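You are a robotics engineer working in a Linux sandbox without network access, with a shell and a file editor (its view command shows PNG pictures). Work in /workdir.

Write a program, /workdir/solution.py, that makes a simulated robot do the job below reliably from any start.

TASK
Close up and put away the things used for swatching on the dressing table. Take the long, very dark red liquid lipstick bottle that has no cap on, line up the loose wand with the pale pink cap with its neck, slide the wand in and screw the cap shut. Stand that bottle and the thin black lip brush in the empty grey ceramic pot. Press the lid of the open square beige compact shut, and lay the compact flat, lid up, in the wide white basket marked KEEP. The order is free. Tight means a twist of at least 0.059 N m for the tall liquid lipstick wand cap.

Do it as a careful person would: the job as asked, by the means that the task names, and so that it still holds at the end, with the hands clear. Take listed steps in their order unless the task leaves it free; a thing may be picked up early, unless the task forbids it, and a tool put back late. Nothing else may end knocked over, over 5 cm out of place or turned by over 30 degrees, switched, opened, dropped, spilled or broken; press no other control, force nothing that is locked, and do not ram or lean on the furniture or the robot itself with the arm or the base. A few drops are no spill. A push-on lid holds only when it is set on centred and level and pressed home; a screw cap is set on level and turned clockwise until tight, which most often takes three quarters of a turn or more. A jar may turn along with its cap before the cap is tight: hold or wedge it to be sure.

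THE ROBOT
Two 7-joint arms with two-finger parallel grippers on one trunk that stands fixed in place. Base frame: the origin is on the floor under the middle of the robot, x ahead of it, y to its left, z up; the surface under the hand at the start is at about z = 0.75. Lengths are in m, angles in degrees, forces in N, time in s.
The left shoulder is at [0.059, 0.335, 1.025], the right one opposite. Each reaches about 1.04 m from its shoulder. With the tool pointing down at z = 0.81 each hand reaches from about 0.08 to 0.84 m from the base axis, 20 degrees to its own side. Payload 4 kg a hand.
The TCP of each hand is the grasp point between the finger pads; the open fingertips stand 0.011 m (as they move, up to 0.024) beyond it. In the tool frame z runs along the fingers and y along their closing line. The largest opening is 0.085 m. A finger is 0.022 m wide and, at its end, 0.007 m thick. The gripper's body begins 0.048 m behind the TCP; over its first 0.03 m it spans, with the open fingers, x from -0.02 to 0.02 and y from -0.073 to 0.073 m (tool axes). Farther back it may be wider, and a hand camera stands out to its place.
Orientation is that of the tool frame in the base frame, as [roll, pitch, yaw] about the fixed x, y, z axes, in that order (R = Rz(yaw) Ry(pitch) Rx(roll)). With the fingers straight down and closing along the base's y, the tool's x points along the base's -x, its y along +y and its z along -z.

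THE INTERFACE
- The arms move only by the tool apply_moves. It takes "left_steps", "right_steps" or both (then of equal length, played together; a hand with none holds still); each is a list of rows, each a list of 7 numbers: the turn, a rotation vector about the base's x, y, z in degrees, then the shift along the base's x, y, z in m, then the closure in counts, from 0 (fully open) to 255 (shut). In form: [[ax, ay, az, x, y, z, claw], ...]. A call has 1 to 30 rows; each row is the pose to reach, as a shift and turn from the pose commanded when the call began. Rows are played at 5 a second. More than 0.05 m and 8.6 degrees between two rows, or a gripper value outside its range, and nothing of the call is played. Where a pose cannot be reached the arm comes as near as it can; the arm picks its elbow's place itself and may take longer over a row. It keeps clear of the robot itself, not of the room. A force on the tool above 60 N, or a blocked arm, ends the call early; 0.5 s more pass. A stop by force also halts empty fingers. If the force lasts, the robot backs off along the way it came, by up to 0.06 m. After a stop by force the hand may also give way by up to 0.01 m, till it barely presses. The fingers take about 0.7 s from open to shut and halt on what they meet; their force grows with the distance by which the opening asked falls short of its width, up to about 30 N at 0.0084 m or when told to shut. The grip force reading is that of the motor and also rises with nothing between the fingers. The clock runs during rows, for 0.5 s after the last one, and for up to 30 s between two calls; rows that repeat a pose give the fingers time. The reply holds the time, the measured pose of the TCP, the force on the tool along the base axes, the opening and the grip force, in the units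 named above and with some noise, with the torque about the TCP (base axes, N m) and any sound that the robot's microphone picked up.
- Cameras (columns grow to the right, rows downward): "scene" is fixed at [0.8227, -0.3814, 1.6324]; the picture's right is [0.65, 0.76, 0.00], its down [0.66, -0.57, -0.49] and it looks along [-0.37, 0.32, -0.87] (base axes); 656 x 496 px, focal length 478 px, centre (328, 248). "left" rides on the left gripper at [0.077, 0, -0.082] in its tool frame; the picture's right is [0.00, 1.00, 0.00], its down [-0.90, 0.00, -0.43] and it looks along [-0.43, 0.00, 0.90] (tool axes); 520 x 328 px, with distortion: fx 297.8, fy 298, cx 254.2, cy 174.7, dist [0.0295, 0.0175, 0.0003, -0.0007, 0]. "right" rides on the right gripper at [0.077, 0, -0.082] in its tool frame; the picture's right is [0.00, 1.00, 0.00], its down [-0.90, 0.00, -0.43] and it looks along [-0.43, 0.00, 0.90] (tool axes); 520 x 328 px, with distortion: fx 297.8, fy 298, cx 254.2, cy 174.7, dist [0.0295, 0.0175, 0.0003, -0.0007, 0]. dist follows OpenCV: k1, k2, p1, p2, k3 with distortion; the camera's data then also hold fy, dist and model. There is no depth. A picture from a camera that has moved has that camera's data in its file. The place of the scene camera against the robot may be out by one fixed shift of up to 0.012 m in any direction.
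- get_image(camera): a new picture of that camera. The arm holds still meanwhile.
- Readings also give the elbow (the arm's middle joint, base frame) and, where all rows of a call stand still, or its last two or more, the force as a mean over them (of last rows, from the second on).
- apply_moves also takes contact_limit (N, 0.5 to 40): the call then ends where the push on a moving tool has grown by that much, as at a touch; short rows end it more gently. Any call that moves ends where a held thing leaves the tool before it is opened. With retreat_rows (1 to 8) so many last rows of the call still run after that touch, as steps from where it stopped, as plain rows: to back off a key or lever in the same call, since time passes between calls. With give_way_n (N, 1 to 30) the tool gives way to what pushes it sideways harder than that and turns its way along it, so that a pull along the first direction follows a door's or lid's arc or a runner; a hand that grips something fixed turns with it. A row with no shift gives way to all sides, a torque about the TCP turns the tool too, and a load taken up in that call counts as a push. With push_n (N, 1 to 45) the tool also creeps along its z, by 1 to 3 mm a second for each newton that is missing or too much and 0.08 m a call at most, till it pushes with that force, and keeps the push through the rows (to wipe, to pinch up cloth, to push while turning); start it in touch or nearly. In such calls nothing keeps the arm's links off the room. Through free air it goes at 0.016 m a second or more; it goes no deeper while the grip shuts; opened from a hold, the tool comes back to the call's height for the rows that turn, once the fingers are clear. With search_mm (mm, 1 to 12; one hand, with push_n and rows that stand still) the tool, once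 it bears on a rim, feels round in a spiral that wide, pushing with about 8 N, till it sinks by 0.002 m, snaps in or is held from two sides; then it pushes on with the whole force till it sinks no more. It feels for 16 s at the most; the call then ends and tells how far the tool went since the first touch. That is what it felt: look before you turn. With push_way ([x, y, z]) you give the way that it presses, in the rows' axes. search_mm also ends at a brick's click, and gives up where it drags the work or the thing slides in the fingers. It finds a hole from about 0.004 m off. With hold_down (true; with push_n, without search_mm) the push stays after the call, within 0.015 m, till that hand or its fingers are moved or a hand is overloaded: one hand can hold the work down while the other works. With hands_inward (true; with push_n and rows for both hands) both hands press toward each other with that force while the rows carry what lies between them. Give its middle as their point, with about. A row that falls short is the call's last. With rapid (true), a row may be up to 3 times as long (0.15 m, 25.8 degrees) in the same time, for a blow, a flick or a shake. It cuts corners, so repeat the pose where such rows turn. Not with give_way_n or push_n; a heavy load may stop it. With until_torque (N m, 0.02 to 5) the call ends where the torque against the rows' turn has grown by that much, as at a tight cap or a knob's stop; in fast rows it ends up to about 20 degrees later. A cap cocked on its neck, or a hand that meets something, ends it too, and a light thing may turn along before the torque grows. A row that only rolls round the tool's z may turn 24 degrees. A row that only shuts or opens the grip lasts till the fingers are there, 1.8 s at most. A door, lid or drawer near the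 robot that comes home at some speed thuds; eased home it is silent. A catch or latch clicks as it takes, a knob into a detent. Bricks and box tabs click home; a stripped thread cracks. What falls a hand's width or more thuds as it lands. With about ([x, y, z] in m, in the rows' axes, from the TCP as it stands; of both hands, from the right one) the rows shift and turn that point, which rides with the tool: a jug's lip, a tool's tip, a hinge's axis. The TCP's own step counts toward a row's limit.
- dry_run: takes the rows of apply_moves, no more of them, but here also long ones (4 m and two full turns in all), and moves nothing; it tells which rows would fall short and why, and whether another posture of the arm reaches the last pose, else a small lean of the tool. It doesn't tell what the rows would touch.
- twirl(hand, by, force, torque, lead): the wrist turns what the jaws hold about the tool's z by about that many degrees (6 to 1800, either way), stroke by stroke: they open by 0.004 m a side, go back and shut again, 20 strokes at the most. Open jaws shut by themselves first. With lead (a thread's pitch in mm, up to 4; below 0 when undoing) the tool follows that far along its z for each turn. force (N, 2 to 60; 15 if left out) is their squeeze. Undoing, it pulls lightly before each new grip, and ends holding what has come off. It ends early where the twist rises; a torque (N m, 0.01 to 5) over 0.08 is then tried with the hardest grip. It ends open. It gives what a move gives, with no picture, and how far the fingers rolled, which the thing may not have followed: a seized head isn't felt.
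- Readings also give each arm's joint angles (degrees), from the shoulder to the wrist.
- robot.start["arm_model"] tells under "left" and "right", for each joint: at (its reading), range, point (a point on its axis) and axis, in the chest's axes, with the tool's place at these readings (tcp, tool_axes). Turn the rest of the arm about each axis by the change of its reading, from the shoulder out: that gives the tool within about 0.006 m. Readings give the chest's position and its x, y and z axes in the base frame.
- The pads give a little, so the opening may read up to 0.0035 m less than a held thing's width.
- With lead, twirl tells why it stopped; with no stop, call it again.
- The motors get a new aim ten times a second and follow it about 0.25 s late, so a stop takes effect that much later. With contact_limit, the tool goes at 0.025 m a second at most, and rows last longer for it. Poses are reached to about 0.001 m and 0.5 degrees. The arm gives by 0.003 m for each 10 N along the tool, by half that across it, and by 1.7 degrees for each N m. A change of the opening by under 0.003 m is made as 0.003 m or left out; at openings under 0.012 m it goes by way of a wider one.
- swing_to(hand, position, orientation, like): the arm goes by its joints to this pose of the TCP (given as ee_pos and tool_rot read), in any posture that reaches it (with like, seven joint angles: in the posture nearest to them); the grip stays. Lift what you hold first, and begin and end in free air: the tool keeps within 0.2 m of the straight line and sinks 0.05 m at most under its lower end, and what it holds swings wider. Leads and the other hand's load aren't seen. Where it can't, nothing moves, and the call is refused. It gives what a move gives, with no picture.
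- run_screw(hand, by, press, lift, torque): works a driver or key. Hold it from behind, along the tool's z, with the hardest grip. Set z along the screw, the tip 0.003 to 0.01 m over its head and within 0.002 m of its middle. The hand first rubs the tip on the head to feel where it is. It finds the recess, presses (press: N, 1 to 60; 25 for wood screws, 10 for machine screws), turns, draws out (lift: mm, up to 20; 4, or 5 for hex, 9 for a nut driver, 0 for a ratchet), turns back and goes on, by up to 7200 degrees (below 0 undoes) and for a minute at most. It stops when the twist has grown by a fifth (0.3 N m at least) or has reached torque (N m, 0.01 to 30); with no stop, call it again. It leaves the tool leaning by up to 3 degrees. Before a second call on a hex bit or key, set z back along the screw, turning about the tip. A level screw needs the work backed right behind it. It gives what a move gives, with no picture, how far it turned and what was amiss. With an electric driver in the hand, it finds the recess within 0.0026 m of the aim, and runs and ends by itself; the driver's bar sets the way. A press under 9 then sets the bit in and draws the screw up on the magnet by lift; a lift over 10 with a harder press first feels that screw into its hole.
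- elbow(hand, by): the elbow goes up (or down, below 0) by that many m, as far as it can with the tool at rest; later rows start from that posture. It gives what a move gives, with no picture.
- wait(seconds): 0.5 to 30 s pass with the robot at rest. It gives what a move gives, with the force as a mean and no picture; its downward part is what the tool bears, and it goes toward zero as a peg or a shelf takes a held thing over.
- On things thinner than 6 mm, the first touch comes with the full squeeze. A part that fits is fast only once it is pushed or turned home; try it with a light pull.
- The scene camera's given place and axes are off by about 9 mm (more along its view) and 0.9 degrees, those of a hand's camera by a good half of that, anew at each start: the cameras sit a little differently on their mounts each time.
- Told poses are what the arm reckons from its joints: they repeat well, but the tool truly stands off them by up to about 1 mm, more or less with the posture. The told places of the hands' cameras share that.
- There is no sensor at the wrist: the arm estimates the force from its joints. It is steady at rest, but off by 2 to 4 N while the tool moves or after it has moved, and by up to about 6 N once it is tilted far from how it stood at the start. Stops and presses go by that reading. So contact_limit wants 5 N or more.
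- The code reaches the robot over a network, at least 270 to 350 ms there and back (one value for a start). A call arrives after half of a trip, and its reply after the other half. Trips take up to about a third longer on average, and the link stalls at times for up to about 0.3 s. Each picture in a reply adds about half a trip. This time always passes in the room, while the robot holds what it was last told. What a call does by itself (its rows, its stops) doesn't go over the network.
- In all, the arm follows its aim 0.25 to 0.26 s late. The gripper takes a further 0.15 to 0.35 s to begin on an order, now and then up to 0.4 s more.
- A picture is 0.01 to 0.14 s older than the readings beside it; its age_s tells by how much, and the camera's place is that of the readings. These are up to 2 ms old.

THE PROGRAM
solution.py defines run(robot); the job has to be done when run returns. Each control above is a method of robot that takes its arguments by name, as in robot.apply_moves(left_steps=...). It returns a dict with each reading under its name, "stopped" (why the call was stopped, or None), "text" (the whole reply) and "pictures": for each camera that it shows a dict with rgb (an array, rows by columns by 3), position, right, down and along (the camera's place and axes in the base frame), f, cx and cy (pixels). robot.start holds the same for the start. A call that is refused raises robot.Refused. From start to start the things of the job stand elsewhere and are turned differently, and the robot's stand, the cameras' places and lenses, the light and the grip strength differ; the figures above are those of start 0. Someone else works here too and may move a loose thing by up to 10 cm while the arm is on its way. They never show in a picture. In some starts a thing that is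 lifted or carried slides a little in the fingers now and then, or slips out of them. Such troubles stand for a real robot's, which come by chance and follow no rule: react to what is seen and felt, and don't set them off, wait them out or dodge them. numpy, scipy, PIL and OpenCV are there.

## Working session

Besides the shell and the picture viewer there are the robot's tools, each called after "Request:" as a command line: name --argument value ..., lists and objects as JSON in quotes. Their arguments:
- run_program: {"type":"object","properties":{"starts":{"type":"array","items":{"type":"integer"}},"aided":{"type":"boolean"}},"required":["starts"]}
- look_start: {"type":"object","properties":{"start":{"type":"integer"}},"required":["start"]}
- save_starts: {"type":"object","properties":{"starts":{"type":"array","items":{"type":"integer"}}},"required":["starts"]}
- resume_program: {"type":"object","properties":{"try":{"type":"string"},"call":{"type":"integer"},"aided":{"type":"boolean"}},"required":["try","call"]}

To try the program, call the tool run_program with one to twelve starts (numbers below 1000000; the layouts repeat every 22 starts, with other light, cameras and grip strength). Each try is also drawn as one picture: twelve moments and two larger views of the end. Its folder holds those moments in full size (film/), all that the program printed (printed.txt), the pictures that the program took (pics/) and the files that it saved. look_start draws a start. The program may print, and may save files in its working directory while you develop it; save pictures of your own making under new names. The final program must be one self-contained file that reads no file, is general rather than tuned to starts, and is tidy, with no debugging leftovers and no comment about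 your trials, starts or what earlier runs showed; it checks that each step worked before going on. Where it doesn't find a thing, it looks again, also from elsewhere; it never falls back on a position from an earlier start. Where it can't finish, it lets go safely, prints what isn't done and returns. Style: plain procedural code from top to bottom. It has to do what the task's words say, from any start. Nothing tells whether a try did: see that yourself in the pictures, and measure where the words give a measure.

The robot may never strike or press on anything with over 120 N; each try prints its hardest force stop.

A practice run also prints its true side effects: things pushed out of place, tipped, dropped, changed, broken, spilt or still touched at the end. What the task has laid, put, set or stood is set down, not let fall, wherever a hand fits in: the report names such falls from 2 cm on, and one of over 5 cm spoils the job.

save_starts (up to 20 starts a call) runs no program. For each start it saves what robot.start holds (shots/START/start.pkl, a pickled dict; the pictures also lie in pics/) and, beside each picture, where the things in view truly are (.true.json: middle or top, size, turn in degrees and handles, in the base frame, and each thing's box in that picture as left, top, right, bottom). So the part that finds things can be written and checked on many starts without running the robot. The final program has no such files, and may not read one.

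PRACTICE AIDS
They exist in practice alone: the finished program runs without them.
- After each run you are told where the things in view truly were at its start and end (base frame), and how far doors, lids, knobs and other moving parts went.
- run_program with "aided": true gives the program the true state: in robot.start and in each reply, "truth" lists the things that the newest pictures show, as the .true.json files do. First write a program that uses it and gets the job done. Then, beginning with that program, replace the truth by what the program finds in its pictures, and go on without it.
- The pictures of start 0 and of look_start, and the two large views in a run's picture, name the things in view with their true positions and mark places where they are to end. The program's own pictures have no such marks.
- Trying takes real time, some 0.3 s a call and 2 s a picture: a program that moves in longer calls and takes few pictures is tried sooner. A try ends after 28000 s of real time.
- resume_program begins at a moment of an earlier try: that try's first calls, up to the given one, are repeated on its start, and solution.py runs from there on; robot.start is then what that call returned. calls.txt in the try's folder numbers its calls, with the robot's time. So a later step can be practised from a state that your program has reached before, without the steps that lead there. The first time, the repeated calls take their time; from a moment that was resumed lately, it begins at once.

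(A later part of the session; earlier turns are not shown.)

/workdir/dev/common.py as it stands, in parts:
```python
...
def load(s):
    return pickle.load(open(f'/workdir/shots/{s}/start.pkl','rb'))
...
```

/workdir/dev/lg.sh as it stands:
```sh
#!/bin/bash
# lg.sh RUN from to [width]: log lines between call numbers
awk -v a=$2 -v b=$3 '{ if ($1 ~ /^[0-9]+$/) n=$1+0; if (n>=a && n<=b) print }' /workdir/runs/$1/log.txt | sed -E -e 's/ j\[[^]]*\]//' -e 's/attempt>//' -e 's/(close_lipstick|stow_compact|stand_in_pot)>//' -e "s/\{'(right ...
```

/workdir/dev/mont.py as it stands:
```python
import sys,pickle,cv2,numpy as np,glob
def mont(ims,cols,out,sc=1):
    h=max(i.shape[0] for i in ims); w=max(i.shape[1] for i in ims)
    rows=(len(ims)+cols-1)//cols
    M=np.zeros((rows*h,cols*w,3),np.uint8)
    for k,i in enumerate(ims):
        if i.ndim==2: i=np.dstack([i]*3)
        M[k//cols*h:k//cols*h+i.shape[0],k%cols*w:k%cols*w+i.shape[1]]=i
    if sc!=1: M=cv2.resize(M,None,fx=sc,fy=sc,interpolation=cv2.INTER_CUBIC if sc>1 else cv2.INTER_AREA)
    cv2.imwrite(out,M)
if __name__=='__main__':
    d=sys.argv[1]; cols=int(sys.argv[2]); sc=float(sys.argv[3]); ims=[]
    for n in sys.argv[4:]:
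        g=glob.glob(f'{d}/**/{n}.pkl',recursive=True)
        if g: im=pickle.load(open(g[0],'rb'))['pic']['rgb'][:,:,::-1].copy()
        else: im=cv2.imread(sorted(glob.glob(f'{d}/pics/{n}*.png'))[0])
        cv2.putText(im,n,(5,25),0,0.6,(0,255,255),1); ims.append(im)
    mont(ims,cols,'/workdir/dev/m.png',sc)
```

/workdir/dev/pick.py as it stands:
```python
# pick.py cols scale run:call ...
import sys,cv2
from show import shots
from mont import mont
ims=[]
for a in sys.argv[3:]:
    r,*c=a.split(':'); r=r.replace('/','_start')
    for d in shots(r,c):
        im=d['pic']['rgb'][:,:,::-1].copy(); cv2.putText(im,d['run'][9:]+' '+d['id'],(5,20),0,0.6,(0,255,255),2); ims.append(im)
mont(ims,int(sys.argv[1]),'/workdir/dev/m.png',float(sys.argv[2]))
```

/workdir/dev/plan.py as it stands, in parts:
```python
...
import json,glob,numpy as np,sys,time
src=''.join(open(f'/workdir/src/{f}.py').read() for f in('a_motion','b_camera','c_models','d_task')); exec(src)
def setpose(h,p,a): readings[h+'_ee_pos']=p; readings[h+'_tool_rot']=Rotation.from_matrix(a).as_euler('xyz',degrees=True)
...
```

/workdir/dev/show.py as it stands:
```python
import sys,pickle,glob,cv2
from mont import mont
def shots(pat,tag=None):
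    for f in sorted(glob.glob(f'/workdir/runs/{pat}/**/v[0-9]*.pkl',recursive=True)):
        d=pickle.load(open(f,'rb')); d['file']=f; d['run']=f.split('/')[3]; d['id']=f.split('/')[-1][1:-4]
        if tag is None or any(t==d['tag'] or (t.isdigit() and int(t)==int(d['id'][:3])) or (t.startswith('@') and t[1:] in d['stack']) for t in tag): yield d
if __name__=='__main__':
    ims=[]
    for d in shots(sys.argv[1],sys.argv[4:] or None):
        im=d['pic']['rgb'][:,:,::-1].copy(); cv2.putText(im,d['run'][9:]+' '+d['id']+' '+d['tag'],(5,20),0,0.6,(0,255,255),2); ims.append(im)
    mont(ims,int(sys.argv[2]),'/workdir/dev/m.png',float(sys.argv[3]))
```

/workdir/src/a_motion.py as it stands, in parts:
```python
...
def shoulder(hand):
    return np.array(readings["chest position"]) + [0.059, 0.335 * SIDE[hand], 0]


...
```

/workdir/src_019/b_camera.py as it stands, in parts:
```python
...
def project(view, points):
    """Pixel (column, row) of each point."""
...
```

Request:
run_program --starts '[114,111,113,116,118,119,121,122,127,130]' --aided true

```text
start 114: the program ran to its end; ended at 510 s after 226 calls; force stops 0; side effects: none; picture: runs/020_start114/film.png
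truly, at the start (base frame, m): lip brush middle [0.453, -0.18, 0.753], turned -90.0 degrees; brush pot top [0.798, -0.109, 0.754], turned 162.0 degrees; tall liquid lipstick middle [0.484, 0.15, 0.758], turned -90.0 degrees; blush compact lid middle [0.507, -0.034, 0.793], turned to 80.0 degrees (shut 0.0, open 135.0); blush compact middle [0.502, -0.065, 0.754], turned -9.0 degrees; keep basket top [0.695, 0.093, 0.752], turned -98.0 degrees; tall liquid lipstick wand cap middle [0.535, 0.29, 0.758], turned -90.0 degrees; keep basket middle [0.695, 0.093, 0.778], turned -98.0 degrees; cooler door middle [0.837, -0.315, 0.88], turned to 0.0 degrees (shut 0.0, open 115.0); brush pot middle [0.798, -0.109, 0.792], turned 162.0 degrees; round liquid lipstick wand cap middle [0.71, 0.432, 0.758], turned -139.0 degrees; round liquid lipstick middle [0.695, 0.449, 0.758], turned -139.0 degrees; right unit top drawer middle [0.655, -0.24, 0.612], slid to 0.0 (shut 0.0, open 0.4); swatch tile middle [0.835, 0.343, 0.753], turned 0.0 degrees
truly, at the end (base frame, m): lip brush middle [0.798, -0.131, 0.827], turned 70.0 degrees; brush pot top [0.798, -0.108, 0.754], turned 161.0 degrees; tall liquid lipstick middle [0.795, -0.101, 0.8], turned 57.0 degrees; blush compact lid middle [0.68, 0.137, 0.764], turned to -0.0 degrees (shut 0.0, open 135.0); blush compact middle [0.68, 0.137, 0.757], turned 82.0 degrees; keep basket top [0.696, 0.093, 0.752], turned -98.0 degrees; round liquid lipstick middle [0.695, 0.449, 0.758], turned -139.0 degrees; round liquid lipstick wand cap middle [0.71, 0.432, 0.758], turned -139.0 degrees; cooler door middle [0.837, -0.315, 0.88], turned to 0.0 degrees (shut 0.0, open 115.0)
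truly, parts that move: blush compact lid turns from 0 (shut) to 135 (open) degrees: 80 at the start, -0 to 80 on the way, -0 at the end; cooler door turns from 0 (shut) to 115 (open) degrees: 0 at the start, 0 to 0 on the way, 0 at the end; right unit top drawer slides from 0 (shut) to 400 (open) mm: 0 at the start, 0 to 0 on the way, 0 at the end; parcel scale tare button slides from 0 (shut) to 2 (open) mm: -0 at the start, -0 to -0 on the way, -0 at the end
Done.

start 111: the program ran to its end; ended at 512 s after 223 calls; force stops 0; side effects: none; picture: runs/020_start111/film.png
truly, at the start (base frame, m): lip brush middle [0.353, -0.23, 0.753], turned -90.0 degrees; brush pot top [0.682, -0.093, 0.754], turned 76.0 degrees; tall liquid lipstick middle [0.384, 0.1, 0.758], turned -90.0 degrees; blush compact lid middle [0.345, -0.006, 0.793], turned to 80.0 degrees (shut 0.0, open 135.0); blush compact middle [0.362, 0.02, 0.754], turned 147.0 degrees; keep basket top [0.588, 0.097, 0.752], turned -6.0 degrees; tall liquid lipstick wand cap middle [0.435, 0.24, 0.758], turned -90.0 degrees; keep basket middle [0.588, 0.097, 0.778], turned -6.0 degrees; round liquid lipstick wand cap middle [0.61, 0.382, 0.758], turned -139.0 degrees; round liquid lipstick middle [0.595, 0.399, 0.758], turned -139.0 degrees; lipstick carton flap middle [0.609, 0.498, 0.832], turned to -0.0 degrees (shut 0.0, open 170.0); lipstick carton flap middle [0.635, 0.5, 0.832], turned to -0.0 degrees (shut 0.0, open 170.0); lipstick carton middle [0.609, 0.498, 0.792], turned -86.0 degrees; swatch tile middle [0.735, 0.293, 0.753], turned 0.0 degrees; clear-topped lipstick cap middle [0.599, 0.52, 0.803], turned -86.0 degrees; lipstick twist barrel middle [0.599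, 0.52, 0.8], turned to -0.0 degrees (shut 0.0, open 360.0)
truly, at the end (base frame, m): lip brush middle [0.658, -0.088, 0.828], turned 71.0 degrees; tall liquid lipstick middle [0.678, -0.089, 0.8], turned 86.0 degrees; blush compact lid middle [0.584, 0.095, 0.764], turned to -0.0 degrees (shut 0.0, open 135.0); blush compact middle [0.584, 0.095, 0.757], turned 175.0 degrees; keep basket top [0.588, 0.097, 0.752], turned -6.0 degrees; round liquid lipstick middle [0.595, 0.399, 0.758], turned -139.0 degrees; lipstick carton middle [0.609, 0.498, 0.792], turned -86.0 degrees; round liquid lipstick wand cap middle [0.61, 0.382, 0.758], turned -139.0 degrees; cooler door middle [0.737, -0.365, 0.88], turned to 0.0 degrees (shut 0.0, open 115.0); lip stain basket middle [0.615, 0.6, 0.778], turned -86.0 degrees; give away basket middle [0.43, 0.7, 0.778], turned -90.0 degrees; keep basket middle [0.588, 0.097, 0.778], turned -6.0 degrees; swatch tile middle [0.735, 0.293, 0.753], turned 0.0 degrees; tall liquid lipstick wand cap middle [0.678, -0.089, 0.813], turned -18.0 degrees; brush pot middle [0.682, -0.093, 0.792], turned 77.0 degrees
truly, parts that move: blush compact lid turns from 0 (shut) to 135 (open) degrees: 80 at the start, -0 to 80 on the way, -0 at the end; lipstick carton flap turns from 0 (shut) to 170 (open) degrees: -0 at the start, -0 to -0 on the way, -0 at the end; lipstick carton flap turns from 0 (shut) to 170 (open) degrees: -0 at the start, -0 to -0 on the way, -0 at the end; lipstick twist barrel turns from 0 (shut) to 360 (open) degrees: -0 at the start, -0 to -0 on the way, -0 at the end; cooler door turns from 0 (shut) to 115 (open) degrees: 0 at the start, 0 to 0 on the way, 0 at the end; parcel scale tare button slides from 0 (shut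) to 2 (open) mm: -0 at the start, -0 to -0 on the way, -0 at the end
Done.

start 113: the program ran to its end; ended at 504 s after 223 calls; force stops 0; side effects: none; picture: runs/020_start113/film.png
truly, at the start (base frame, m): lip brush middle [0.403, -0.28, 0.753], turned -90.0 degrees; brush pot top [0.618, -0.145, 0.754], turned 164.0 degrees; tall liquid lipstick middle [0.434, 0.05, 0.758], turned -90.0 degrees; blush compact lid middle [0.452, -0.03, 0.793], turned to 80.0 degrees (shut 0.0, open 135.0); blush compact middle [0.441, -0.059, 0.754], turned -20.0 degrees; keep basket top [0.658, 0.045, 0.752], turned 85.0 degrees; tall liquid lipstick wand cap middle [0.485, 0.19, 0.758], turned -90.0 degrees; brush pot middle [0.618, -0.145, 0.792], turned 164.0 degrees; keep basket middle [0.658, 0.045, 0.778], turned 85.0 degrees; cooler door middle [0.787, -0.415, 0.88], turned to 0.0 degrees (shut 0.0, open 115.0); round liquid lipstick wand cap middle [0.66, 0.332, 0.758], turned -139.0 degrees; round liquid lipstick middle [0.645, 0.349, 0.758], turned -139.0 degrees; lipstick carton flap middle [0.659, 0.448, 0.832], turned to -0.0 degrees (shut 0.0, open 170.0); swatch tile middle [0.785, 0.243, 0.753], turned 0.0 degrees; lipstick carton flap middle [0.685, 0.45, 0.832], turned to -0.0 degrees (shut 0.0, open 170.0); lipstick carton middle [0.659, 0.448, 0.792], turned -86.0 degrees
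truly, at the end (base frame, m): lip brush middle [0.632, -0.144, 0.817], turned 71.0 degrees; tall liquid lipstick middle [0.612, -0.137, 0.8], turned 63.0 degrees; blush compact lid middle [0.641, 0.088, 0.764], turned to -0.0 degrees (shut 0.0, open 135.0); blush compact middle [0.641, 0.088, 0.757], turned -5.0 degrees; keep basket top [0.658, 0.045, 0.752], turned 85.0 degrees; tall liquid lipstick wand cap middle [0.612, -0.137, 0.813], turned -40.0 degrees; brush pot middle [0.618, -0.145, 0.792], turned 164.0 degrees; cooler door middle [0.787, -0.415, 0.88], turned to 0.0 degrees (shut 0.0, open 115.0)
truly, parts that move: blush compact lid turns from 0 (shut) to 135 (open) degrees: 80 at the start, -0 to 80 on the way, -0 at the end; cooler door turns from 0 (shut) to 115 (open) degrees: 0 at the start, 0 to 0 on the way, 0 at the end; lipstick carton flap turns from 0 (shut) to 170 (open) degrees: -0 at the start, -0 to -0 on the way, -0 at the end; lipstick carton flap turns from 0 (shut) to 170 (open) degrees: -0 at the start, -0 to -0 on the way, -0 at the end; lipstick carton flap turns from 0 (shut) to 170 (open) degrees: -0 at the start, -0 to -0 on the way, -0 at the end; parcel scale tare button slides from 0 (shut) to 2 (open) mm: -0 at the start, -0 to -0 on the way, -0 at the end
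Done.

start 116: the program ran to its end; ended at 486 s after 209 calls; force stops 0; side effects: none; picture: runs/020_start116/film.png
truly, at the start (base frame, m): lip brush middle [0.453, -0.28, 0.753], turned -90.0 degrees; brush pot top [0.737, -0.309, 0.754], turned 148.0 degrees; tall liquid lipstick middle [0.484, 0.05, 0.758], turned -90.0 degrees; blush compact lid middle [0.507, -0.126, 0.793], turned to 80.0 degrees (shut 0.0, open 135.0); blush compact middle [0.478, -0.115, 0.754], turned -111.0 degrees; keep basket top [0.663, 0.018, 0.752], turned 83.0 degrees; brush pot middle [0.737, -0.309, 0.792], turned 148.0 degrees; tall liquid lipstick wand cap middle [0.535, 0.19, 0.758], turned -90.0 degrees; cooler door middle [0.837, -0.415, 0.88], turned to 0.0 degrees (shut 0.0, open 115.0); keep basket middle [0.663, 0.018, 0.778], turned 83.0 degrees; right unit top drawer middle [0.655, -0.34, 0.612], slid to 0.0 (shut 0.0, open 0.4)
truly, at the end (base frame, m): lip brush middle [0.721, -0.309, 0.818], turned 75.0 degrees; brush pot top [0.737, -0.308, 0.754], turned 147.0 degrees; tall liquid lipstick middle [0.732, -0.302, 0.8], turned 49.0 degrees; blush compact lid middle [0.645, 0.063, 0.764], turned to -0.0 degrees (shut 0.0, open 135.0); blush compact middle [0.645, 0.063, 0.757], turned -7.0 degrees; keep basket top [0.664, 0.017, 0.752], turned 83.0 degrees; tall liquid lipstick wand cap middle [0.732, -0.302, 0.813], turned -44.0 degrees; brush pot middle [0.737, -0.308, 0.792], turned 147.0 degrees; cooler door middle [0.837, -0.415, 0.88], turned to 0.0 degrees (shut 0.0, open 115.0)
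truly, parts that move: blush compact lid turns from 0 (shut) to 135 (open) degrees: 80 at the start, -0 to 80 on the way, -0 at the end; cooler door turns from 0 (shut) to 115 (open) degrees: 0 at the start, 0 to 0 on the way, 0 at the end; right unit top drawer slides from 0 (shut) to 400 (open) mm: 0 at the start, 0 to 0 on the way, 0 at the end; lipstick carton flap turns from 0 (shut) to 170 (open) degrees: -0 at the start, -0 to -0 on the way, -0 at the end; lipstick twist barrel turns from 0 (shut) to 360 (open) degrees: -0 at the start, -0 to -0 on the way, -0 at the end; lipstick twist barrel turns from 0 (shut) to 360 (open) degrees: -0 at the start, -0 to -0 on the way, -0 at the end; lipstick carton flap turns from 0 (shut) to 170 (open) degrees: -0 at the start, -0 to -0 on the way, -0 at the end; lipstick carton flap turns from 0 (shut) to 170 (open) degrees: -0 at the start, -0 to -0 on the way, -0 at the end
Done.

start 118: the program ran to its end; ended at 586 s after 248 calls; force stops 0; side effects: none; picture: runs/020_start118/film.png
truly, at the start (base frame, m): lip brush middle [0.353, -0.18, 0.753], turned -90.0 degrees; brush pot top [0.7, -0.098, 0.754], turned -92.0 degrees; tall liquid lipstick middle [0.384, 0.15, 0.758], turned -90.0 degrees; blush compact lid middle [0.478, -0.177, 0.793], turned to 80.0 degrees (shut 0.0, open 135.0); blush compact middle [0.474, -0.208, 0.754], turned -7.0 degrees; keep basket top [0.601, 0.103, 0.752], turned 112.0 degrees; keep basket middle [0.601, 0.103, 0.778], turned 112.0 degrees; tall liquid lipstick wand cap middle [0.435, 0.29, 0.758], turned -90.0 degrees; cooler door middle [0.737, -0.315, 0.88], turned to 0.0 degrees (shut 0.0, open 115.0); brush pot middle [0.7, -0.098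, 0.792], turned -92.0 degrees
truly, at the end (base frame, m): lip brush middle [0.711, -0.09, 0.817], turned 93.0 degrees; tall liquid lipstick middle [0.695, -0.089, 0.8], turned 86.0 degrees; blush compact lid middle [0.6, 0.103, 0.764], turned to -0.0 degrees (shut 0.0, open 135.0); blush compact middle [0.6, 0.103, 0.757], turned -68.0 degrees; keep basket top [0.601, 0.103, 0.752], turned 112.0 degrees; lipstick carton flap middle [0.609, 0.548, 0.832], turned to -0.0 degrees (shut 0.0, open 170.0); round liquid lipstick middle [0.596, 0.449, 0.758], turned -139.0 degrees; round liquid lipstick wand cap middle [0.61, 0.432, 0.758], turned -139.0 degrees; lipstick carton flap middle [0.636, 0.55, 0.832], turned to -0.0 degrees (shut 0.0, open 170.0); clear-topped lipstick cap middle [0.6, 0.57, 0.803], turned -86.0 degrees; lipstick carton middle [0.609, 0.548, 0.792], turned -86.0 degrees; clear-topped lipstick cap middle [0.599, 0.589, 0.803], turned -86.0 degrees; cooler door middle [0.737, -0.315, 0.88], turned to 0.0 degrees (shut 0.0, open 115.0); lipstick carton middle [0.636, 0.55, 0.792], turned -86.0 degrees; clear-topped lipstick cap middle [0.596, 0.611, 0.803], turned -86.0 degrees; clear-topped lipstick cap middle [0.62, 0.591, 0.803], turned -90.0 degrees
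truly, parts that move: blush compact lid turns from 0 (shut) to 135 (open) degrees: 80 at the start, -0 to 80 on the way, -0 at the end; cooler door turns from 0 (shut) to 115 (open) degrees: 0 at the start, 0 to 0 on the way, 0 at the end; lipstick carton flap turns from 0 (shut) to 170 (open) degrees: -0 at the start, -0 to -0 on the way, -0 at the end; lipstick carton flap turns from 0 (shut) to 170 (open) degrees: -0 at the start, -0 to -0 on the way, -0 at the end; parcel scale tare button slides from 0 (shut) to 2 (open) mm: -0 at the start, -0 to -0 on the way, -0 at the end; lipstick carton flap turns from 0 (shut) to 170 (open) degrees: -0 at the start, -0 to -0 on the way, -0 at the end
Done.

start 119: the program ran to its end; ended at 540 s after 238 calls; force stops 0; side effects: none; picture: runs/020_start119/film.png
truly, at the start (base frame, m): lip brush middle [0.353, -0.23, 0.753], turned -90.0 degrees; brush pot top [0.598, -0.114, 0.754], turned -7.0 degrees; tall liquid lipstick middle [0.384, 0.1, 0.758], turned -90.0 degrees; blush compact lid middle [0.369, -0.034, 0.793], turned to 80.0 degrees (shut 0.0, open 135.0); blush compact middle [0.341, -0.02, 0.754], turned -117.0 degrees; keep basket top [0.648, 0.1, 0.752], turned -90.0 degrees; tall liquid lipstick wand cap middle [0.435, 0.24, 0.758], turned -90.0 degrees; round liquid lipstick wand cap middle [0.61, 0.382, 0.758], turned -139.0 degrees; round liquid lipstick middle [0.596, 0.399, 0.758], turned -139.0 degrees; lipstick carton flap middle [0.609, 0.498, 0.832], turned to -0.0 degrees (shut 0.0, open 170.0); lipstick carton flap middle [0.636, 0.5, 0.832], turned to -0.0 degrees (shut 0.0, open 170.0); keep basket middle [0.648, 0.1, 0.778], turned -90.0 degrees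; brush pot middle [0.598, -0.114, 0.792], turned -7.0 degrees; lipstick carton middle [0.609, 0.498, 0.792], turned -86.0 degrees; cooler door middle [0.737, -0.365, 0.88], turned to 0.0 degrees (shut 0.0, open 115.0); swatch tile middle [0.735, 0.293, 0.753], turned 0.0 degrees
truly, at the end (base frame, m): lip brush middle [0.583, -0.111, 0.818], turned 85.0 degrees; brush pot top [0.598, -0.114, 0.754], turned -7.0 degrees; tall liquid lipstick middle [0.595, -0.106, 0.8], turned 61.0 degrees; blush compact lid middle [0.647, 0.102, 0.764], turned to -0.0 degrees (shut 0.0, open 135.0); blush compact middle [0.647, 0.102, 0.757], turned -90.0 degrees; keep basket top [0.648, 0.1, 0.752], turned -90.0 degrees; lipstick carton flap middle [0.609, 0.498, 0.832], turned to -0.0 degrees (shut 0.0, open 170.0); round liquid lipstick middle [0.596, 0.399, 0.758], turned -139.0 degrees; lipstick carton flap middle [0.636, 0.5, 0.832], turned to -0.0 degrees (shut 0.0, open 170.0); lipstick carton middle [0.609, 0.498, 0.792], turned -86.0 degrees; clear-topped lipstick cap middle [0.599, 0.539, 0.803], turned -86.0 degrees; round liquid lipstick wand cap middle [0.61, 0.382, 0.758], turned -139.0 degrees; clear-topped lipstick cap middle [0.62, 0.541, 0.803], turned -90.0 degrees; lipstick carton middle [0.636, 0.5, 0.792], turned -86.0 degrees; clear-topped lipstick cap middle [0.641, 0.525, 0.803], turned -86.0 degrees; clear-topped lipstick cap middle [0.618, 0.559, 0.803], turned -91.0 degrees
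truly, parts that move: blush compact lid turns from 0 (shut) to 135 (open) degrees: 80 at the start, -0 to 80 on the way, -0 at the end; lipstick carton flap turns from 0 (shut) to 170 (open) degrees: -0 at the start, -0 to -0 on the way, -0 at the end; lipstick carton flap turns from 0 (shut) to 170 (open) degrees: -0 at the start, -0 to -0 on the way, -0 at the end; cooler door turns from 0 (shut) to 115 (open) degrees: 0 at the start, 0 to 0 on the way, 0 at the end; lipstick twist barrel turns from 0 (shut) to 360 (open) degrees: -0 at the start, -0 to -0 on the way, -0 at the end; lipstick twist barrel turns from 0 (shut) to 360 (open) degrees: -0 at the start, -0 to -0 on the way, -0 at the end; parcel scale tare button slides from 0 (shut) to 2 (open) mm: -0 at the start, -0 to -0 on the way, -0 at the end; lipstick carton flap turns from 0 (shut) to 170 (open) degrees: -0 at the start, -0 to -0 on the way, -0 at the end
Done.

start 121: the program ran to its end; ended at 678 s after 309 calls; force stops 0; side effects: none; picture: runs/020_start121/film.png
truly, at the start (base frame, m): lip brush middle [0.353, -0.23, 0.753], turned -90.0 degrees; brush pot top [0.57, -0.304, 0.754], turned -48.0 degrees; tall liquid lipstick middle [0.384, 0.1, 0.758], turned -90.0 degrees; blush compact lid middle [0.311, 0.022, 0.793], turned to 80.0 degrees (shut 0.0, open 135.0); blush compact middle [0.342, 0.02, 0.754], turned 87.0 degrees; keep basket top [0.64, 0.05, 0.752], turned -89.0 degrees; brush pot middle [0.57, -0.304, 0.792], turned -48.0 degrees; tall liquid lipstick wand cap middle [0.435, 0.24, 0.758], turned -90.0 degrees; cooler door middle [0.737, -0.365, 0.88], turned to 0.0 degrees (shut 0.0, open 115.0); keep basket middle [0.64, 0.05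, 0.778], turned -89.0 degrees; round liquid lipstick wand cap middle [0.61, 0.382, 0.758], turned -139.0 degrees; desk calendar middle [0.82, -0.205, 0.785], turned -90.0 degrees; round liquid lipstick middle [0.596, 0.399, 0.758], turned -139.0 degrees; parcel scale tare button middle [0.779, -0.08, 0.769], slid to -0.0 (shut 0.0, open 0.002); cosmetics cooler middle [0.855, -0.365, 0.875], turned -90.0 degrees; swatch tile middle [0.735, 0.293, 0.753], turned 0.0 degrees
truly, at the end (base frame, m): lip brush middle [0.555, -0.301, 0.818], turned 63.0 degrees; brush pot top [0.57, -0.304, 0.754], turned -48.0 degrees; tall liquid lipstick middle [0.567, -0.296, 0.8], turned -71.0 degrees; blush compact lid middle [0.617, 0.073, 0.764], turned to -0.0 degrees (shut 0.0, open 135.0); blush compact middle [0.617, 0.073, 0.757], turned 91.0 degrees; keep basket top [0.64, 0.05, 0.752], turned -89.0 degrees; tall liquid lipstick wand cap middle [0.567, -0.296, 0.813], turned -52.0 degrees; brush pot middle [0.57, -0.304, 0.792], turned -48.0 degrees; cooler door middle [0.737, -0.365, 0.88], turned to 0.0 degrees (shut 0.0, open 115.0)
truly, parts that move: blush compact lid turns from 0 (shut) to 135 (open) degrees: 80 at the start, -0 to 80 on the way, -0 at the end; cooler door turns from 0 (shut) to 115 (open) degrees: 0 at the start, 0 to 0 on the way, 0 at the end; parcel scale tare button slides from 0 (shut) to 2 (open) mm: -0 at the start, -0 to -0 on the way, -0 at the end
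Done.

start 122: the program ran to its end; ended at 571 s after 229 calls; force stops 0; side effects: none; picture: runs/020_start122/film.png
truly, at the start (base frame, m): lip brush middle [0.353, -0.18, 0.753], turned -90.0 degrees; brush pot top [0.708, -0.121, 0.754], turned 70.0 degrees; tall liquid lipstick middle [0.384, 0.15, 0.758], turned -90.0 degrees; blush compact lid middle [0.435, -0.097, 0.793], turned to 80.0 degrees (shut 0.0, open 135.0); blush compact middle [0.458, -0.075, 0.754], turned 134.0 degrees; keep basket top [0.6, 0.115, 0.752], turned 7.0 degrees; tall liquid lipstick wand cap middle [0.435, 0.29, 0.758], turned -90.0 degrees; keep basket middle [0.6, 0.115, 0.778], turned 7.0 degrees; round liquid lipstick wand cap middle [0.61, 0.432, 0.758], turned -139.0 degrees; round liquid lipstick middle [0.596, 0.449, 0.758], turned -139.0 degrees; cooler door middle [0.737, -0.315, 0.88], turned to 0.0 degrees (shut 0.0, open 115.0); brush pot middle [0.708, -0.121, 0.792], turned 70.0 degrees; swatch tile middle [0.735, 0.343, 0.753], turned 0.0 degrees; lipstick carton flap middle [0.609, 0.548, 0.832], turned to -0.0 degrees (shut 0.0, open 170.0); lipstick carton flap middle [0.636, 0.55, 0.832], turned to -0.0 degrees (shut 0.0, open 170.0); lipstick carton middle [0.609, 0.548, 0.792], turned -86.0 degrees
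truly, at the end (base frame, m): lip brush middle [0.694, -0.13, 0.818], turned 101.0 degrees; tall liquid lipstick middle [0.702, -0.115, 0.8], turned 68.0 degrees; blush compact lid middle [0.601, 0.116, 0.764], turned to -0.0 degrees (shut 0.0, open 135.0); blush compact middle [0.601, 0.116, 0.757], turned 97.0 degrees; keep basket top [0.6, 0.115, 0.752], turned 7.0 degrees; round liquid lipstick middle [0.596, 0.449, 0.758], turned -139.0 degrees; round liquid lipstick wand cap middle [0.61, 0.432, 0.758], turned -139.0 degrees; cooler door middle [0.737, -0.315, 0.88], turned to 0.0 degrees (shut 0.0, open 115.0); keep basket middle [0.6, 0.115, 0.778], turned 7.0 degrees; swatch tile middle [0.735, 0.343, 0.753], turned 0.0 degrees; tall liquid lipstick wand cap middle [0.702, -0.115, 0.813], turned -22.0 degrees; brush pot middle [0.708, -0.121, 0.792], turned 70.0 degrees
truly, parts that move: blush compact lid turns from 0 (shut) to 135 (open) degrees: 80 at the start, -0 to 80 on the way, -0 at the end; cooler door turns from 0 (shut) to 115 (open) degrees: 0 at the start, 0 to 0 on the way, 0 at the end; lipstick carton flap turns from 0 (shut) to 170 (open) degrees: -0 at the start, -0 to -0 on the way, -0 at the end; lipstick carton flap turns from 0 (shut) to 170 (open) degrees: -0 at the start, -0 to -0 on the way, -0 at the end; lipstick twist barrel turns from 0 (shut) to 360 (open) degrees: -0 at the start, -0 to -0 on the way, -0 at the end; parcel scale tare button slides from 0 (shut) to 2 (open) mm: -0 at the start, -0 to -0 on the way, -0 at the end
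Done.

start 127: the program ran to its end; ended at 562 s after 251 calls; force stops 0; side effects: none; picture: runs/020_start127/film.png
truly, at the start (base frame, m): lip brush middle [0.403, -0.28, 0.753], turned -90.0 degrees; brush pot top [0.647, -0.215, 0.754], turned -167.0 degrees; tall liquid lipstick middle [0.434, 0.05, 0.758], turned -90.0 degrees; blush compact lid middle [0.378, 0.023, 0.793], turned to 80.0 degrees (shut 0.0, open 135.0); blush compact middle [0.378, -0.008, 0.754], turned 0.0 degrees; keep basket top [0.654, 0.015, 0.752], turned -71.0 degrees; tall liquid lipstick wand cap middle [0.485, 0.19, 0.758], turned -90.0 degrees; brush pot middle [0.647, -0.215, 0.792], turned -167.0 degrees; keep basket middle [0.654, 0.015, 0.778], turned -71.0 degrees; round liquid lipstick middle [0.646, 0.349, 0.758], turned -139.0 degrees; round liquid lipstick wand cap middle [0.66, 0.332, 0.758], turned -139.0 degrees; lipstick carton flap middle [0.659, 0.448, 0.832], turned to -0.0 degrees (shut 0.0, open 170.0)
truly, at the end (base frame, m): lip brush middle [0.631, -0.211, 0.818], turned 93.0 degrees; tall liquid lipstick middle [0.645, -0.206, 0.8], turned 65.0 degrees; blush compact lid middle [0.624, 0.045, 0.764], turned to -0.0 degrees (shut 0.0, open 135.0); blush compact middle [0.624, 0.045, 0.757], turned -160.0 degrees; keep basket top [0.654, 0.015, 0.752], turned -71.0 degrees; tall liquid lipstick wand cap middle [0.645, -0.206, 0.813], turned -39.0 degrees; brush pot middle [0.646, -0.213, 0.792], turned -169.0 degrees; cooler door middle [0.787, -0.415, 0.88], turned to 0.0 degrees (shut 0.0, open 115.0)
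truly, parts that move: blush compact lid turns from 0 (shut) to 135 (open) degrees: 80 at the start, -0 to 80 on the way, -0 at the end; lipstick carton flap turns from 0 (shut) to 170 (open) degrees: -0 at the start, -0 to -0 on the way, -0 at the end; lipstick carton flap turns from 0 (shut) to 170 (open) degrees: -0 at the start, -0 to -0 on the way, -0 at the end; lipstick twist barrel turns from 0 (shut) to 360 (open) degrees: -0 at the start, -0 to -0 on the way, -0 at the end; lipstick carton flap turns from 0 (shut) to 170 (open) degrees: -0 at the start, -0 to -0 on the way, -0 at the end; lipstick twist barrel turns from 0 (shut) to 360 (open) degrees: -0 at the start, -0 to -0 on the way, -0 at the end; lipstick twist barrel turns from 0 (shut) to 360 (open) degrees: -0 at the start, -0 to -0 on the way, -0 at the end; cooler door turns from 0 (shut) to 115 (open) degrees: 0 at the start, 0 to 0 on the way, 0 at the end
Done.

start 130: the program ran to its end; ended at 581 s after 241 calls; force stops 0; side effects: none; picture: runs/020_start130/film.png
truly, at the start (base frame, m): lip brush middle [0.403, -0.18, 0.753], turned -90.0 degrees; brush pot top [0.611, -0.177, 0.754], turned -124.0 degrees; tall liquid lipstick middle [0.434, 0.15, 0.758], turned -90.0 degrees; blush compact lid middle [0.426, -0.102, 0.793], turned to 80.0 degrees (shut 0.0, open 135.0); blush compact middle [0.449, -0.081, 0.754], turned 132.0 degrees; keep basket top [0.674, 0.05, 0.752], turned 99.0 degrees; tall liquid lipstick wand cap middle [0.485, 0.29, 0.758], turned -90.0 degrees; brush pot middle [0.611, -0.177, 0.792], turned -124.0 degrees; keep basket middle [0.674, 0.05, 0.778], turned 99.0 degrees; cooler door middle [0.787, -0.315, 0.88], turned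 to 0.0 degrees (shut 0.0, open 115.0); round liquid lipstick wand cap middle [0.66, 0.432, 0.758], turned -139.0 degrees; round liquid lipstick middle [0.646, 0.449, 0.758], turned -139.0 degrees; swatch tile middle [0.785, 0.343, 0.753], turned 0.0 degrees; lipstick carton flap middle [0.659, 0.548, 0.832], turned to -0.0 degrees (shut 0.0, open 170.0); parcel scale tare button middle [0.829, -0.03, 0.769], slid to -0.0 (shut 0.0, open 0.002); desk calendar middle [0.87, -0.155, 0.785], turned -90.0 degrees
truly, at the end (base frame, m): lip brush middle [0.623, -0.177, 0.817], turned 27.0 degrees; tall liquid lipstick middle [0.603, -0.165, 0.8], turned 151.0 degrees; blush compact lid middle [0.648, 0.088, 0.764], turned to -0.0 degrees (shut 0.0, open 135.0); blush compact middle [0.648, 0.088, 0.757], turned -171.0 degrees; keep basket top [0.675, 0.05, 0.752], turned 99.0 degrees; tall liquid lipstick wand cap middle [0.603, -0.165, 0.814], turned -61.0 degrees; round liquid lipstick middle [0.646, 0.449, 0.758], turned -139.0 degrees; lipstick carton flap middle [0.659, 0.548, 0.832], turned to -0.0 degrees (shut 0.0, open 170.0); brush pot middle [0.61, -0.176, 0.792], turned -126.0 degrees; round liquid lipstick wand cap middle [0.66, 0.432, 0.758], turned -139.0 degrees; clear-topped lipstick cap middle [0.65, 0.57, 0.803], turned -86.0 degrees; lipstick carton flap middle [0.686, 0.55, 0.832], turned to -0.0 degrees (shut 0.0, open 170.0); lipstick carton middle [0.659, 0.548, 0.792], turned -86.0 degrees; clear-topped lipstick cap middle [0.649, 0.589, 0.803], turned -86.0 degrees; clear-topped lipstick cap middle [0.646, 0.611, 0.803], turned -86.0 degrees; lipstick carton middle [0.686, 0.55, 0.792], turned -86.0 degrees
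truly, parts that move: blush compact lid turns from 0 (shut) to 135 (open) degrees: 80 at the start, -0 to 80 on the way, -0 at the end; cooler door turns from 0 (shut) to 115 (open) degrees: 0 at the start, 0 to 0 on the way, 0 at the end; lipstick carton flap turns from 0 (shut) to 170 (open) degrees: -0 at the start, -0 to -0 on the way, -0 at the end; parcel scale tare button slides from 0 (shut) to 2 (open) mm: -0 at the start, -0 to -0 on the way, -0 at the end; lipstick carton flap turns from 0 (shut) to 170 (open) degrees: -0 at the start, -0 to -0 on the way, -0 at the end; lipstick carton flap turns from 0 (shut) to 170 (open) degrees: -0 at the start, -0 to -0 on the way, -0 at the end
Done.
```

```bash
cd /workdir/dev; python3 sum.py '020*' | cut -c1-500; grep -h "work_spot" ../runs/020*/log.txt | tr -d '\n'
```

```text
020_start111 t511 Done. | hw.83/3 hb.84/3 hw.88/1 hb.91/0 hcb.97/1 focb.00/4 out.03 in0.97 fob.99/4 out.03 in1.00 in0.96 turned 524.0 
     !  
020_start113 t504 Done. | hw.88/2 hb.90/2 hw.96/1 hb.94/0 hcb.98/2 focb.98/2 out.03 in0.88 fob.00/2 out.03 in1.00 in0.88 turned 524.0 
     !  
020_start114 t509 Done. | hw.91/1 hb.76/3 hw.96/0 hb.84/0 hcb.96/2 focb.96/3 out.03 in0.95 fob.99/4 out.03 in1.00 in0.94 turned 524.0 
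     ! 177:conf(pot 0.88) 
020_start116 t486 Done. | hw.91/1 hb.84/3 hw.94/1 hb.91/1 hcb.83/2 focb.98/6 out.03 in0.93 fob.99/3 out.03 in1.00 in0.92 turned 524.0 
     !  
020_start118 t586 Done. | hw.81/5 hb.93/3 hw.91/2 hb.95/0 hcb.99/23 hcb.97/1 focb.00/3 out.03 in0.98 fob.00/2 out.03 in1.00 in0.98 turned 523.0 
     ! 77:near(bottle 0.76) 209:STOP(the held thing left the t) 209:stand_in_pot 
020_start119 t540 Done. | hw.86/3 hb.95/5 hw.91/1 hb.98/0 hcb.97/1 focb.96/5 out.03 in0.93 fob.00/4 out.03 in0.99 in0.90 turned 524.0 
     ! 35:near(compact 0.08) 35:still_there 35:take 35:stow_compact 
020_start121 t678 Done. | hw.90/3 hb.84/5 hw.96/0 hb.92/0 hcb.98/1 focb.86/4 out.03 in0.95 fob.00/4 out.03 in0.95 in0.93 turned 524.0 
     ! 33:near(compact 0.06) 33:still_there 33:take 33:stow_compact 51:STOP(the held thing left the t) 51:lay 51:stow_compact 112:STOP(the held thing left the t) 112:close_lipstick 207:STOP(the held thing left the t) 207:stand_in_pot 225:STOP(the held thing left the t) 225:stand_in_pot 
020_start122 t571 Done. | hw.90/2 hb.95/6 hw.90/1 hb.99/0 hcb.97/1 focb.94/3 out.03 in0.99 fob.00/3 out.03 in1.00 in0.99 turned 524.0 
     !  
020_start127 t562 Done. | hw.90/3 hb.84/1 hw.99/1 hb.89/0 hcb.96/2 focb.97/2 out.03 in0.97 fob.94/7 out.03 in0.97 in0.98 turned 524.0 
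     ! 33:near(compact 0.15) 33:still_there 33:take 33:stow_compact 188:conf(pot 0.88) 215:STOP(the held thing left the t) 215:stand_in_pot 
020_start130 t581 Done. | hw.91/2 hb.88/4 hw.97/1 hb.96/1 hcb.97/1 focb.97/5 out.03 in0.95 fob.00/6 out.03 in1.00 in0.97 turned 524.0 
     ! 82:take 82:close_lipstick 
    = work_spot () -> [0.484,-0.08,0.75]     = work_spot () -> [0.535,-0.18,0.75]     = work_spot () -> [0.589,-0.1,0.75]     = work_spot () -> [0.586,-0.12,0.75]     = work_spot () -> [0.487,-0.08,0.75]     = work_spot () -> [0.487,-0.14,0.75]     = work_spot () -> [0.487,-0.08,0.75]     = work_spot () -> [0.487,-0.08,0.75]     = work_spot () -> [0.487,-0.1,0.75]     = work_spot () -> [0.498,-0.1,0.75]     = work_spot () -> [0.475,-0.02,0.75] 
```

```bash
cd /workdir; cat src/e_inject.py; cd dev; python3 pick.py 2 1.3 018/97:47:49 018/94:58:60; ./lg.sh 018_start97 40 52 170 | grep -v park; grep -n "PIC" ../runs/018_start94/log.txt | sed -n 10,18p | cut -c1-120
```

```text
# ======== fault injection (dev only): open the fingers at chosen moments
def _plan(robot):
    T = {t["name"]: t for t in robot.start["truth"]}
    key = round(robot.start["left_ee_pos"][0] * 1e4) + round(robot.start["right_ee_pos"][1] * 1e4)
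    rng = np.random.default_rng(abs(key))
    return [["stow_compact>lay>travel", 1, rng.uniform(.45, .9), None],
            ["insert_wand>feel", 1, rng.uniform(.15, .9), rng.choice(["left", "right"])],
            [rng.choice(["carry_to_pot><genexpr>", "stand_in_pot>lower_into_pot"], p=[.6, .4]), "capped bottle", rng.uniform(.3, 1), None],
            [rng.choice(["carry_to_pot><genexpr>", "stand_in_pot>lower_into_pot"], p=[.6, .4]), "brush", rng.uniform(.3, 1), None]]
class _Faulty:
    def __init__(s, robot):
        s._r = robot; s.plan = _plan(robot); s.count = {}
    def __getattr__(s, name):
        if name != "apply_moves": return getattr(s._r, name)
        def call(**kw):
            st = _stack(); hand = "left" if "left_steps" in kw else "right"
            what = holds.get(hand, [None])[0]
            k = s.count[st, what] = s.count.get((st, what), 0) + 1
            for f in s.plan:
                if st.endswith(f[0]) and (f[1] == 1 or f[1] == what and k == (3 if "carry" in st else 1)):
                    s.plan.remove(f); rows = kw[hand + "_steps"]; h = str(f[3] or hand)
                    s._r.apply_moves(**dict(kw, **{hand + "_steps": rows[:max(1, round(len(rows) * f[2]))]}))
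                    c = int(max(0, 255 * (1 - (readings[h + "_grip_width"] + .012) / .085)))
                    s._r.apply_moves(**{h + "_steps": [[0] * 6 + [c]] * 4})
                    r = s._r.apply_moves(**{h + "_steps": [[0] * 6 + [255]]})
                    return dict(r, stopped=f"INJECTED {h} {f[2]:.2f} {holds[h][0]}          ")
            return s._r.apply_moves(**kw)
        return call
_run2 = run
def run(robot):
    _run2(_Faulty(robot))
 40 t93 l take>set_fingers p[.3423,-.0185,.7678] F[-.3,-.8,-.8] w.0679/43.9 
 = take (.,left,compact,(0,1,0)) -> True 
 41 t95 l lay>travel>rise p[.3422,-.0184,.8443] F[.6,-1.0,-.4] w.0679/43.6 cmp((.341,-.02,.831),-117.0,0)
 42 t102 l lay>travel p[.5582,.0635,.8434] F[.0,-1.1,.7] w.0/35.2 STOP:INJECTED left .68 compact cmp((.466,.063,.761),-91.0,180)
 = lay (.,left,([.6477,.0966,.752],[-.0018,-1.0,.0])) -> False 
 = stow_compact (.) -> False 
 43 t104 l free_hands>release>set_fingers p[.5582,.0635,.8434] F[.1,-1.1,.8] w.0797/.0 
 46 t113 l LOC>travel p[.5222,.0626,.9232] F[1.2,-.6,2.3] w.0853/.0 
 47 PIC left LOC 
 = best_of (.,(compact,open compact)) -> (.9995,([.4668,.061,.75],[.9999,-.015,.0]),compact) 
 48 t116 l LOC>travel p[.4319,.0607,.9228] F[1.5,-.2,.5] w.0853/.0 
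 49 PIC left LOC 
 = best_of (.,(compact,open compact)) -> (1.0000,([.468,.0605,.75],[.025,.9997,.0]),compact) 
 50 t120 l LOC>travel p[.5862,.0967,1.0642] F[1.8,-.6,2.3] w.0853/.0 
 51 PIC left LOC 
 = best_of (.,(basket)) -> (.9665,([.6482,.0971,.75],[-.0018,-1.0,.0]),basket) 
 = compact_plan () -> (left,0,([.468,.0605,.75],[-.025,-.9997,.0]),([.6482,.0971,.752],[-.0018,-1.0,.0])) 
 52 t125 l take>travel p[.4683,.0601,.8798] F[.0,-.5,.5] w.0853/.0 
52: 37 PIC right attempt>stow_compact>locate>confirm>look_down>look>photograph 
55: 39 PIC right attempt>stow_compact>locate>confirm>look_down>look>photograph 
58: 41 PIC right attempt>stow_compact>locate>confirm>look_down>look>photograph 
64: 45 PIC left attempt>stow_compact>take>look>photograph 
82: 57 PIC left attempt>stow_compact>locate>confirm>look_down>look>photograph 
85: 59 PIC left attempt>stow_compact>locate>confirm>look_down>look>photograph 
90: 62 PIC left attempt>stow_compact>take>look>photograph 
111: 77 PIC left attempt>stow_compact>seen_in_basket>look_down>look>photograph 
115: 80 PIC left attempt>close_lipstick>locate>confirm>look_down>look>photograph 
```

View /workdir/dev/m.png

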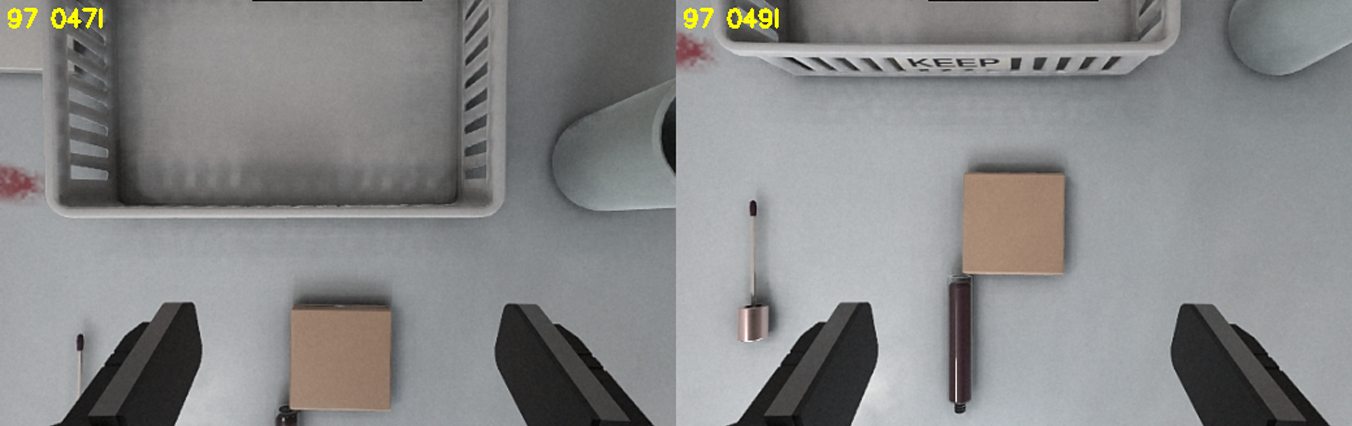

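```bash
cd /workdir/dev; cat show.py | head -20; python3 - <<'E'
import cv2,numpy as np,glob,pickle
exec(''.join(open(f'/workdir/src/{f}.py').read() for f in('a_motion','b_camera')))
ims=[]
for r in ['018_start97','018_start94','020_start121']:
    k=0
    for f in sorted(glob.glob(f'/workdir/runs/{r}/v*.pkl')):
        d=pickle.load(open(f,'rb')); T=d['T']
        if 'blush compact' not in T or abs(T['blush compact lid']['now'])>5 or d['cam']=='scene' or d['cam'] not in d['mounts']: continue
        p=d['pic']; v=dict(p,axes=np.column_stack([p['right'],p['down'],p['along']]),position=np.array(p['position']))
        c=np.array(T['blush compact']['centre']); u=project(v,c); dist=np.linalg.norm(c-v['position']); R=int(.06/dist*298)
        if not(R*.6<u[0]<520-R*.6 and R*.6<u[1]<328-R*.6) or dist>.36: continue
        im=cv2.resize(cv2.getRectSubPix(p['rgb'][:,:,::-1].copy(),(2*R,2*R),tuple(map(float,u))),(220,220),interpolation=cv2.INTER_CUBIC)
        cv2.putText(im,f"{r[9:]} {f[-8:-4]} t{T['blush compact'].get('tilt')}",(3,14),0,.5,(0,255,255),1); ims.append(im); k+=1
        if k==6: break
    ims+=[np.zeros((220,220,3),np.uint8)]*(6-k)
cv2.imwrite('m.png',np.vstack([np.hstack(ims[i:i+6]) for i in range(0,len(ims),6)]))
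E
```

```text
import sys,pickle,glob,cv2
from mont import mont
def shots(pat,tag=None):
    for f in sorted(glob.glob(f'/workdir/runs/{pat}/**/v[0-9]*.pkl',recursive=True)):
        d=pickle.load(open(f,'rb')); d['file']=f; d['run']=f.split('/')[3]; d['id']=f.split('/')[-1][1:-4]
        if tag is None or any(t==d['tag'] or (t.isdigit() and int(t)==int(d['id'][:3])) or (t.startswith('@') and t[1:] in d['stack']) for t in tag): yield d
if __name__=='__main__':
    ims=[]
    for d in shots(sys.argv[1],sys.argv[4:] or None):
        im=d['pic']['rgb'][:,:,::-1].copy(); cv2.putText(im,d['run'][9:]+' '+d['id']+' '+d['tag'],(5,20),0,0.6,(0,255,255),2); ims.append(im)
    mont(ims,int(sys.argv[2]),'/workdir/dev/m.png',float(sys.argv[3]))
```

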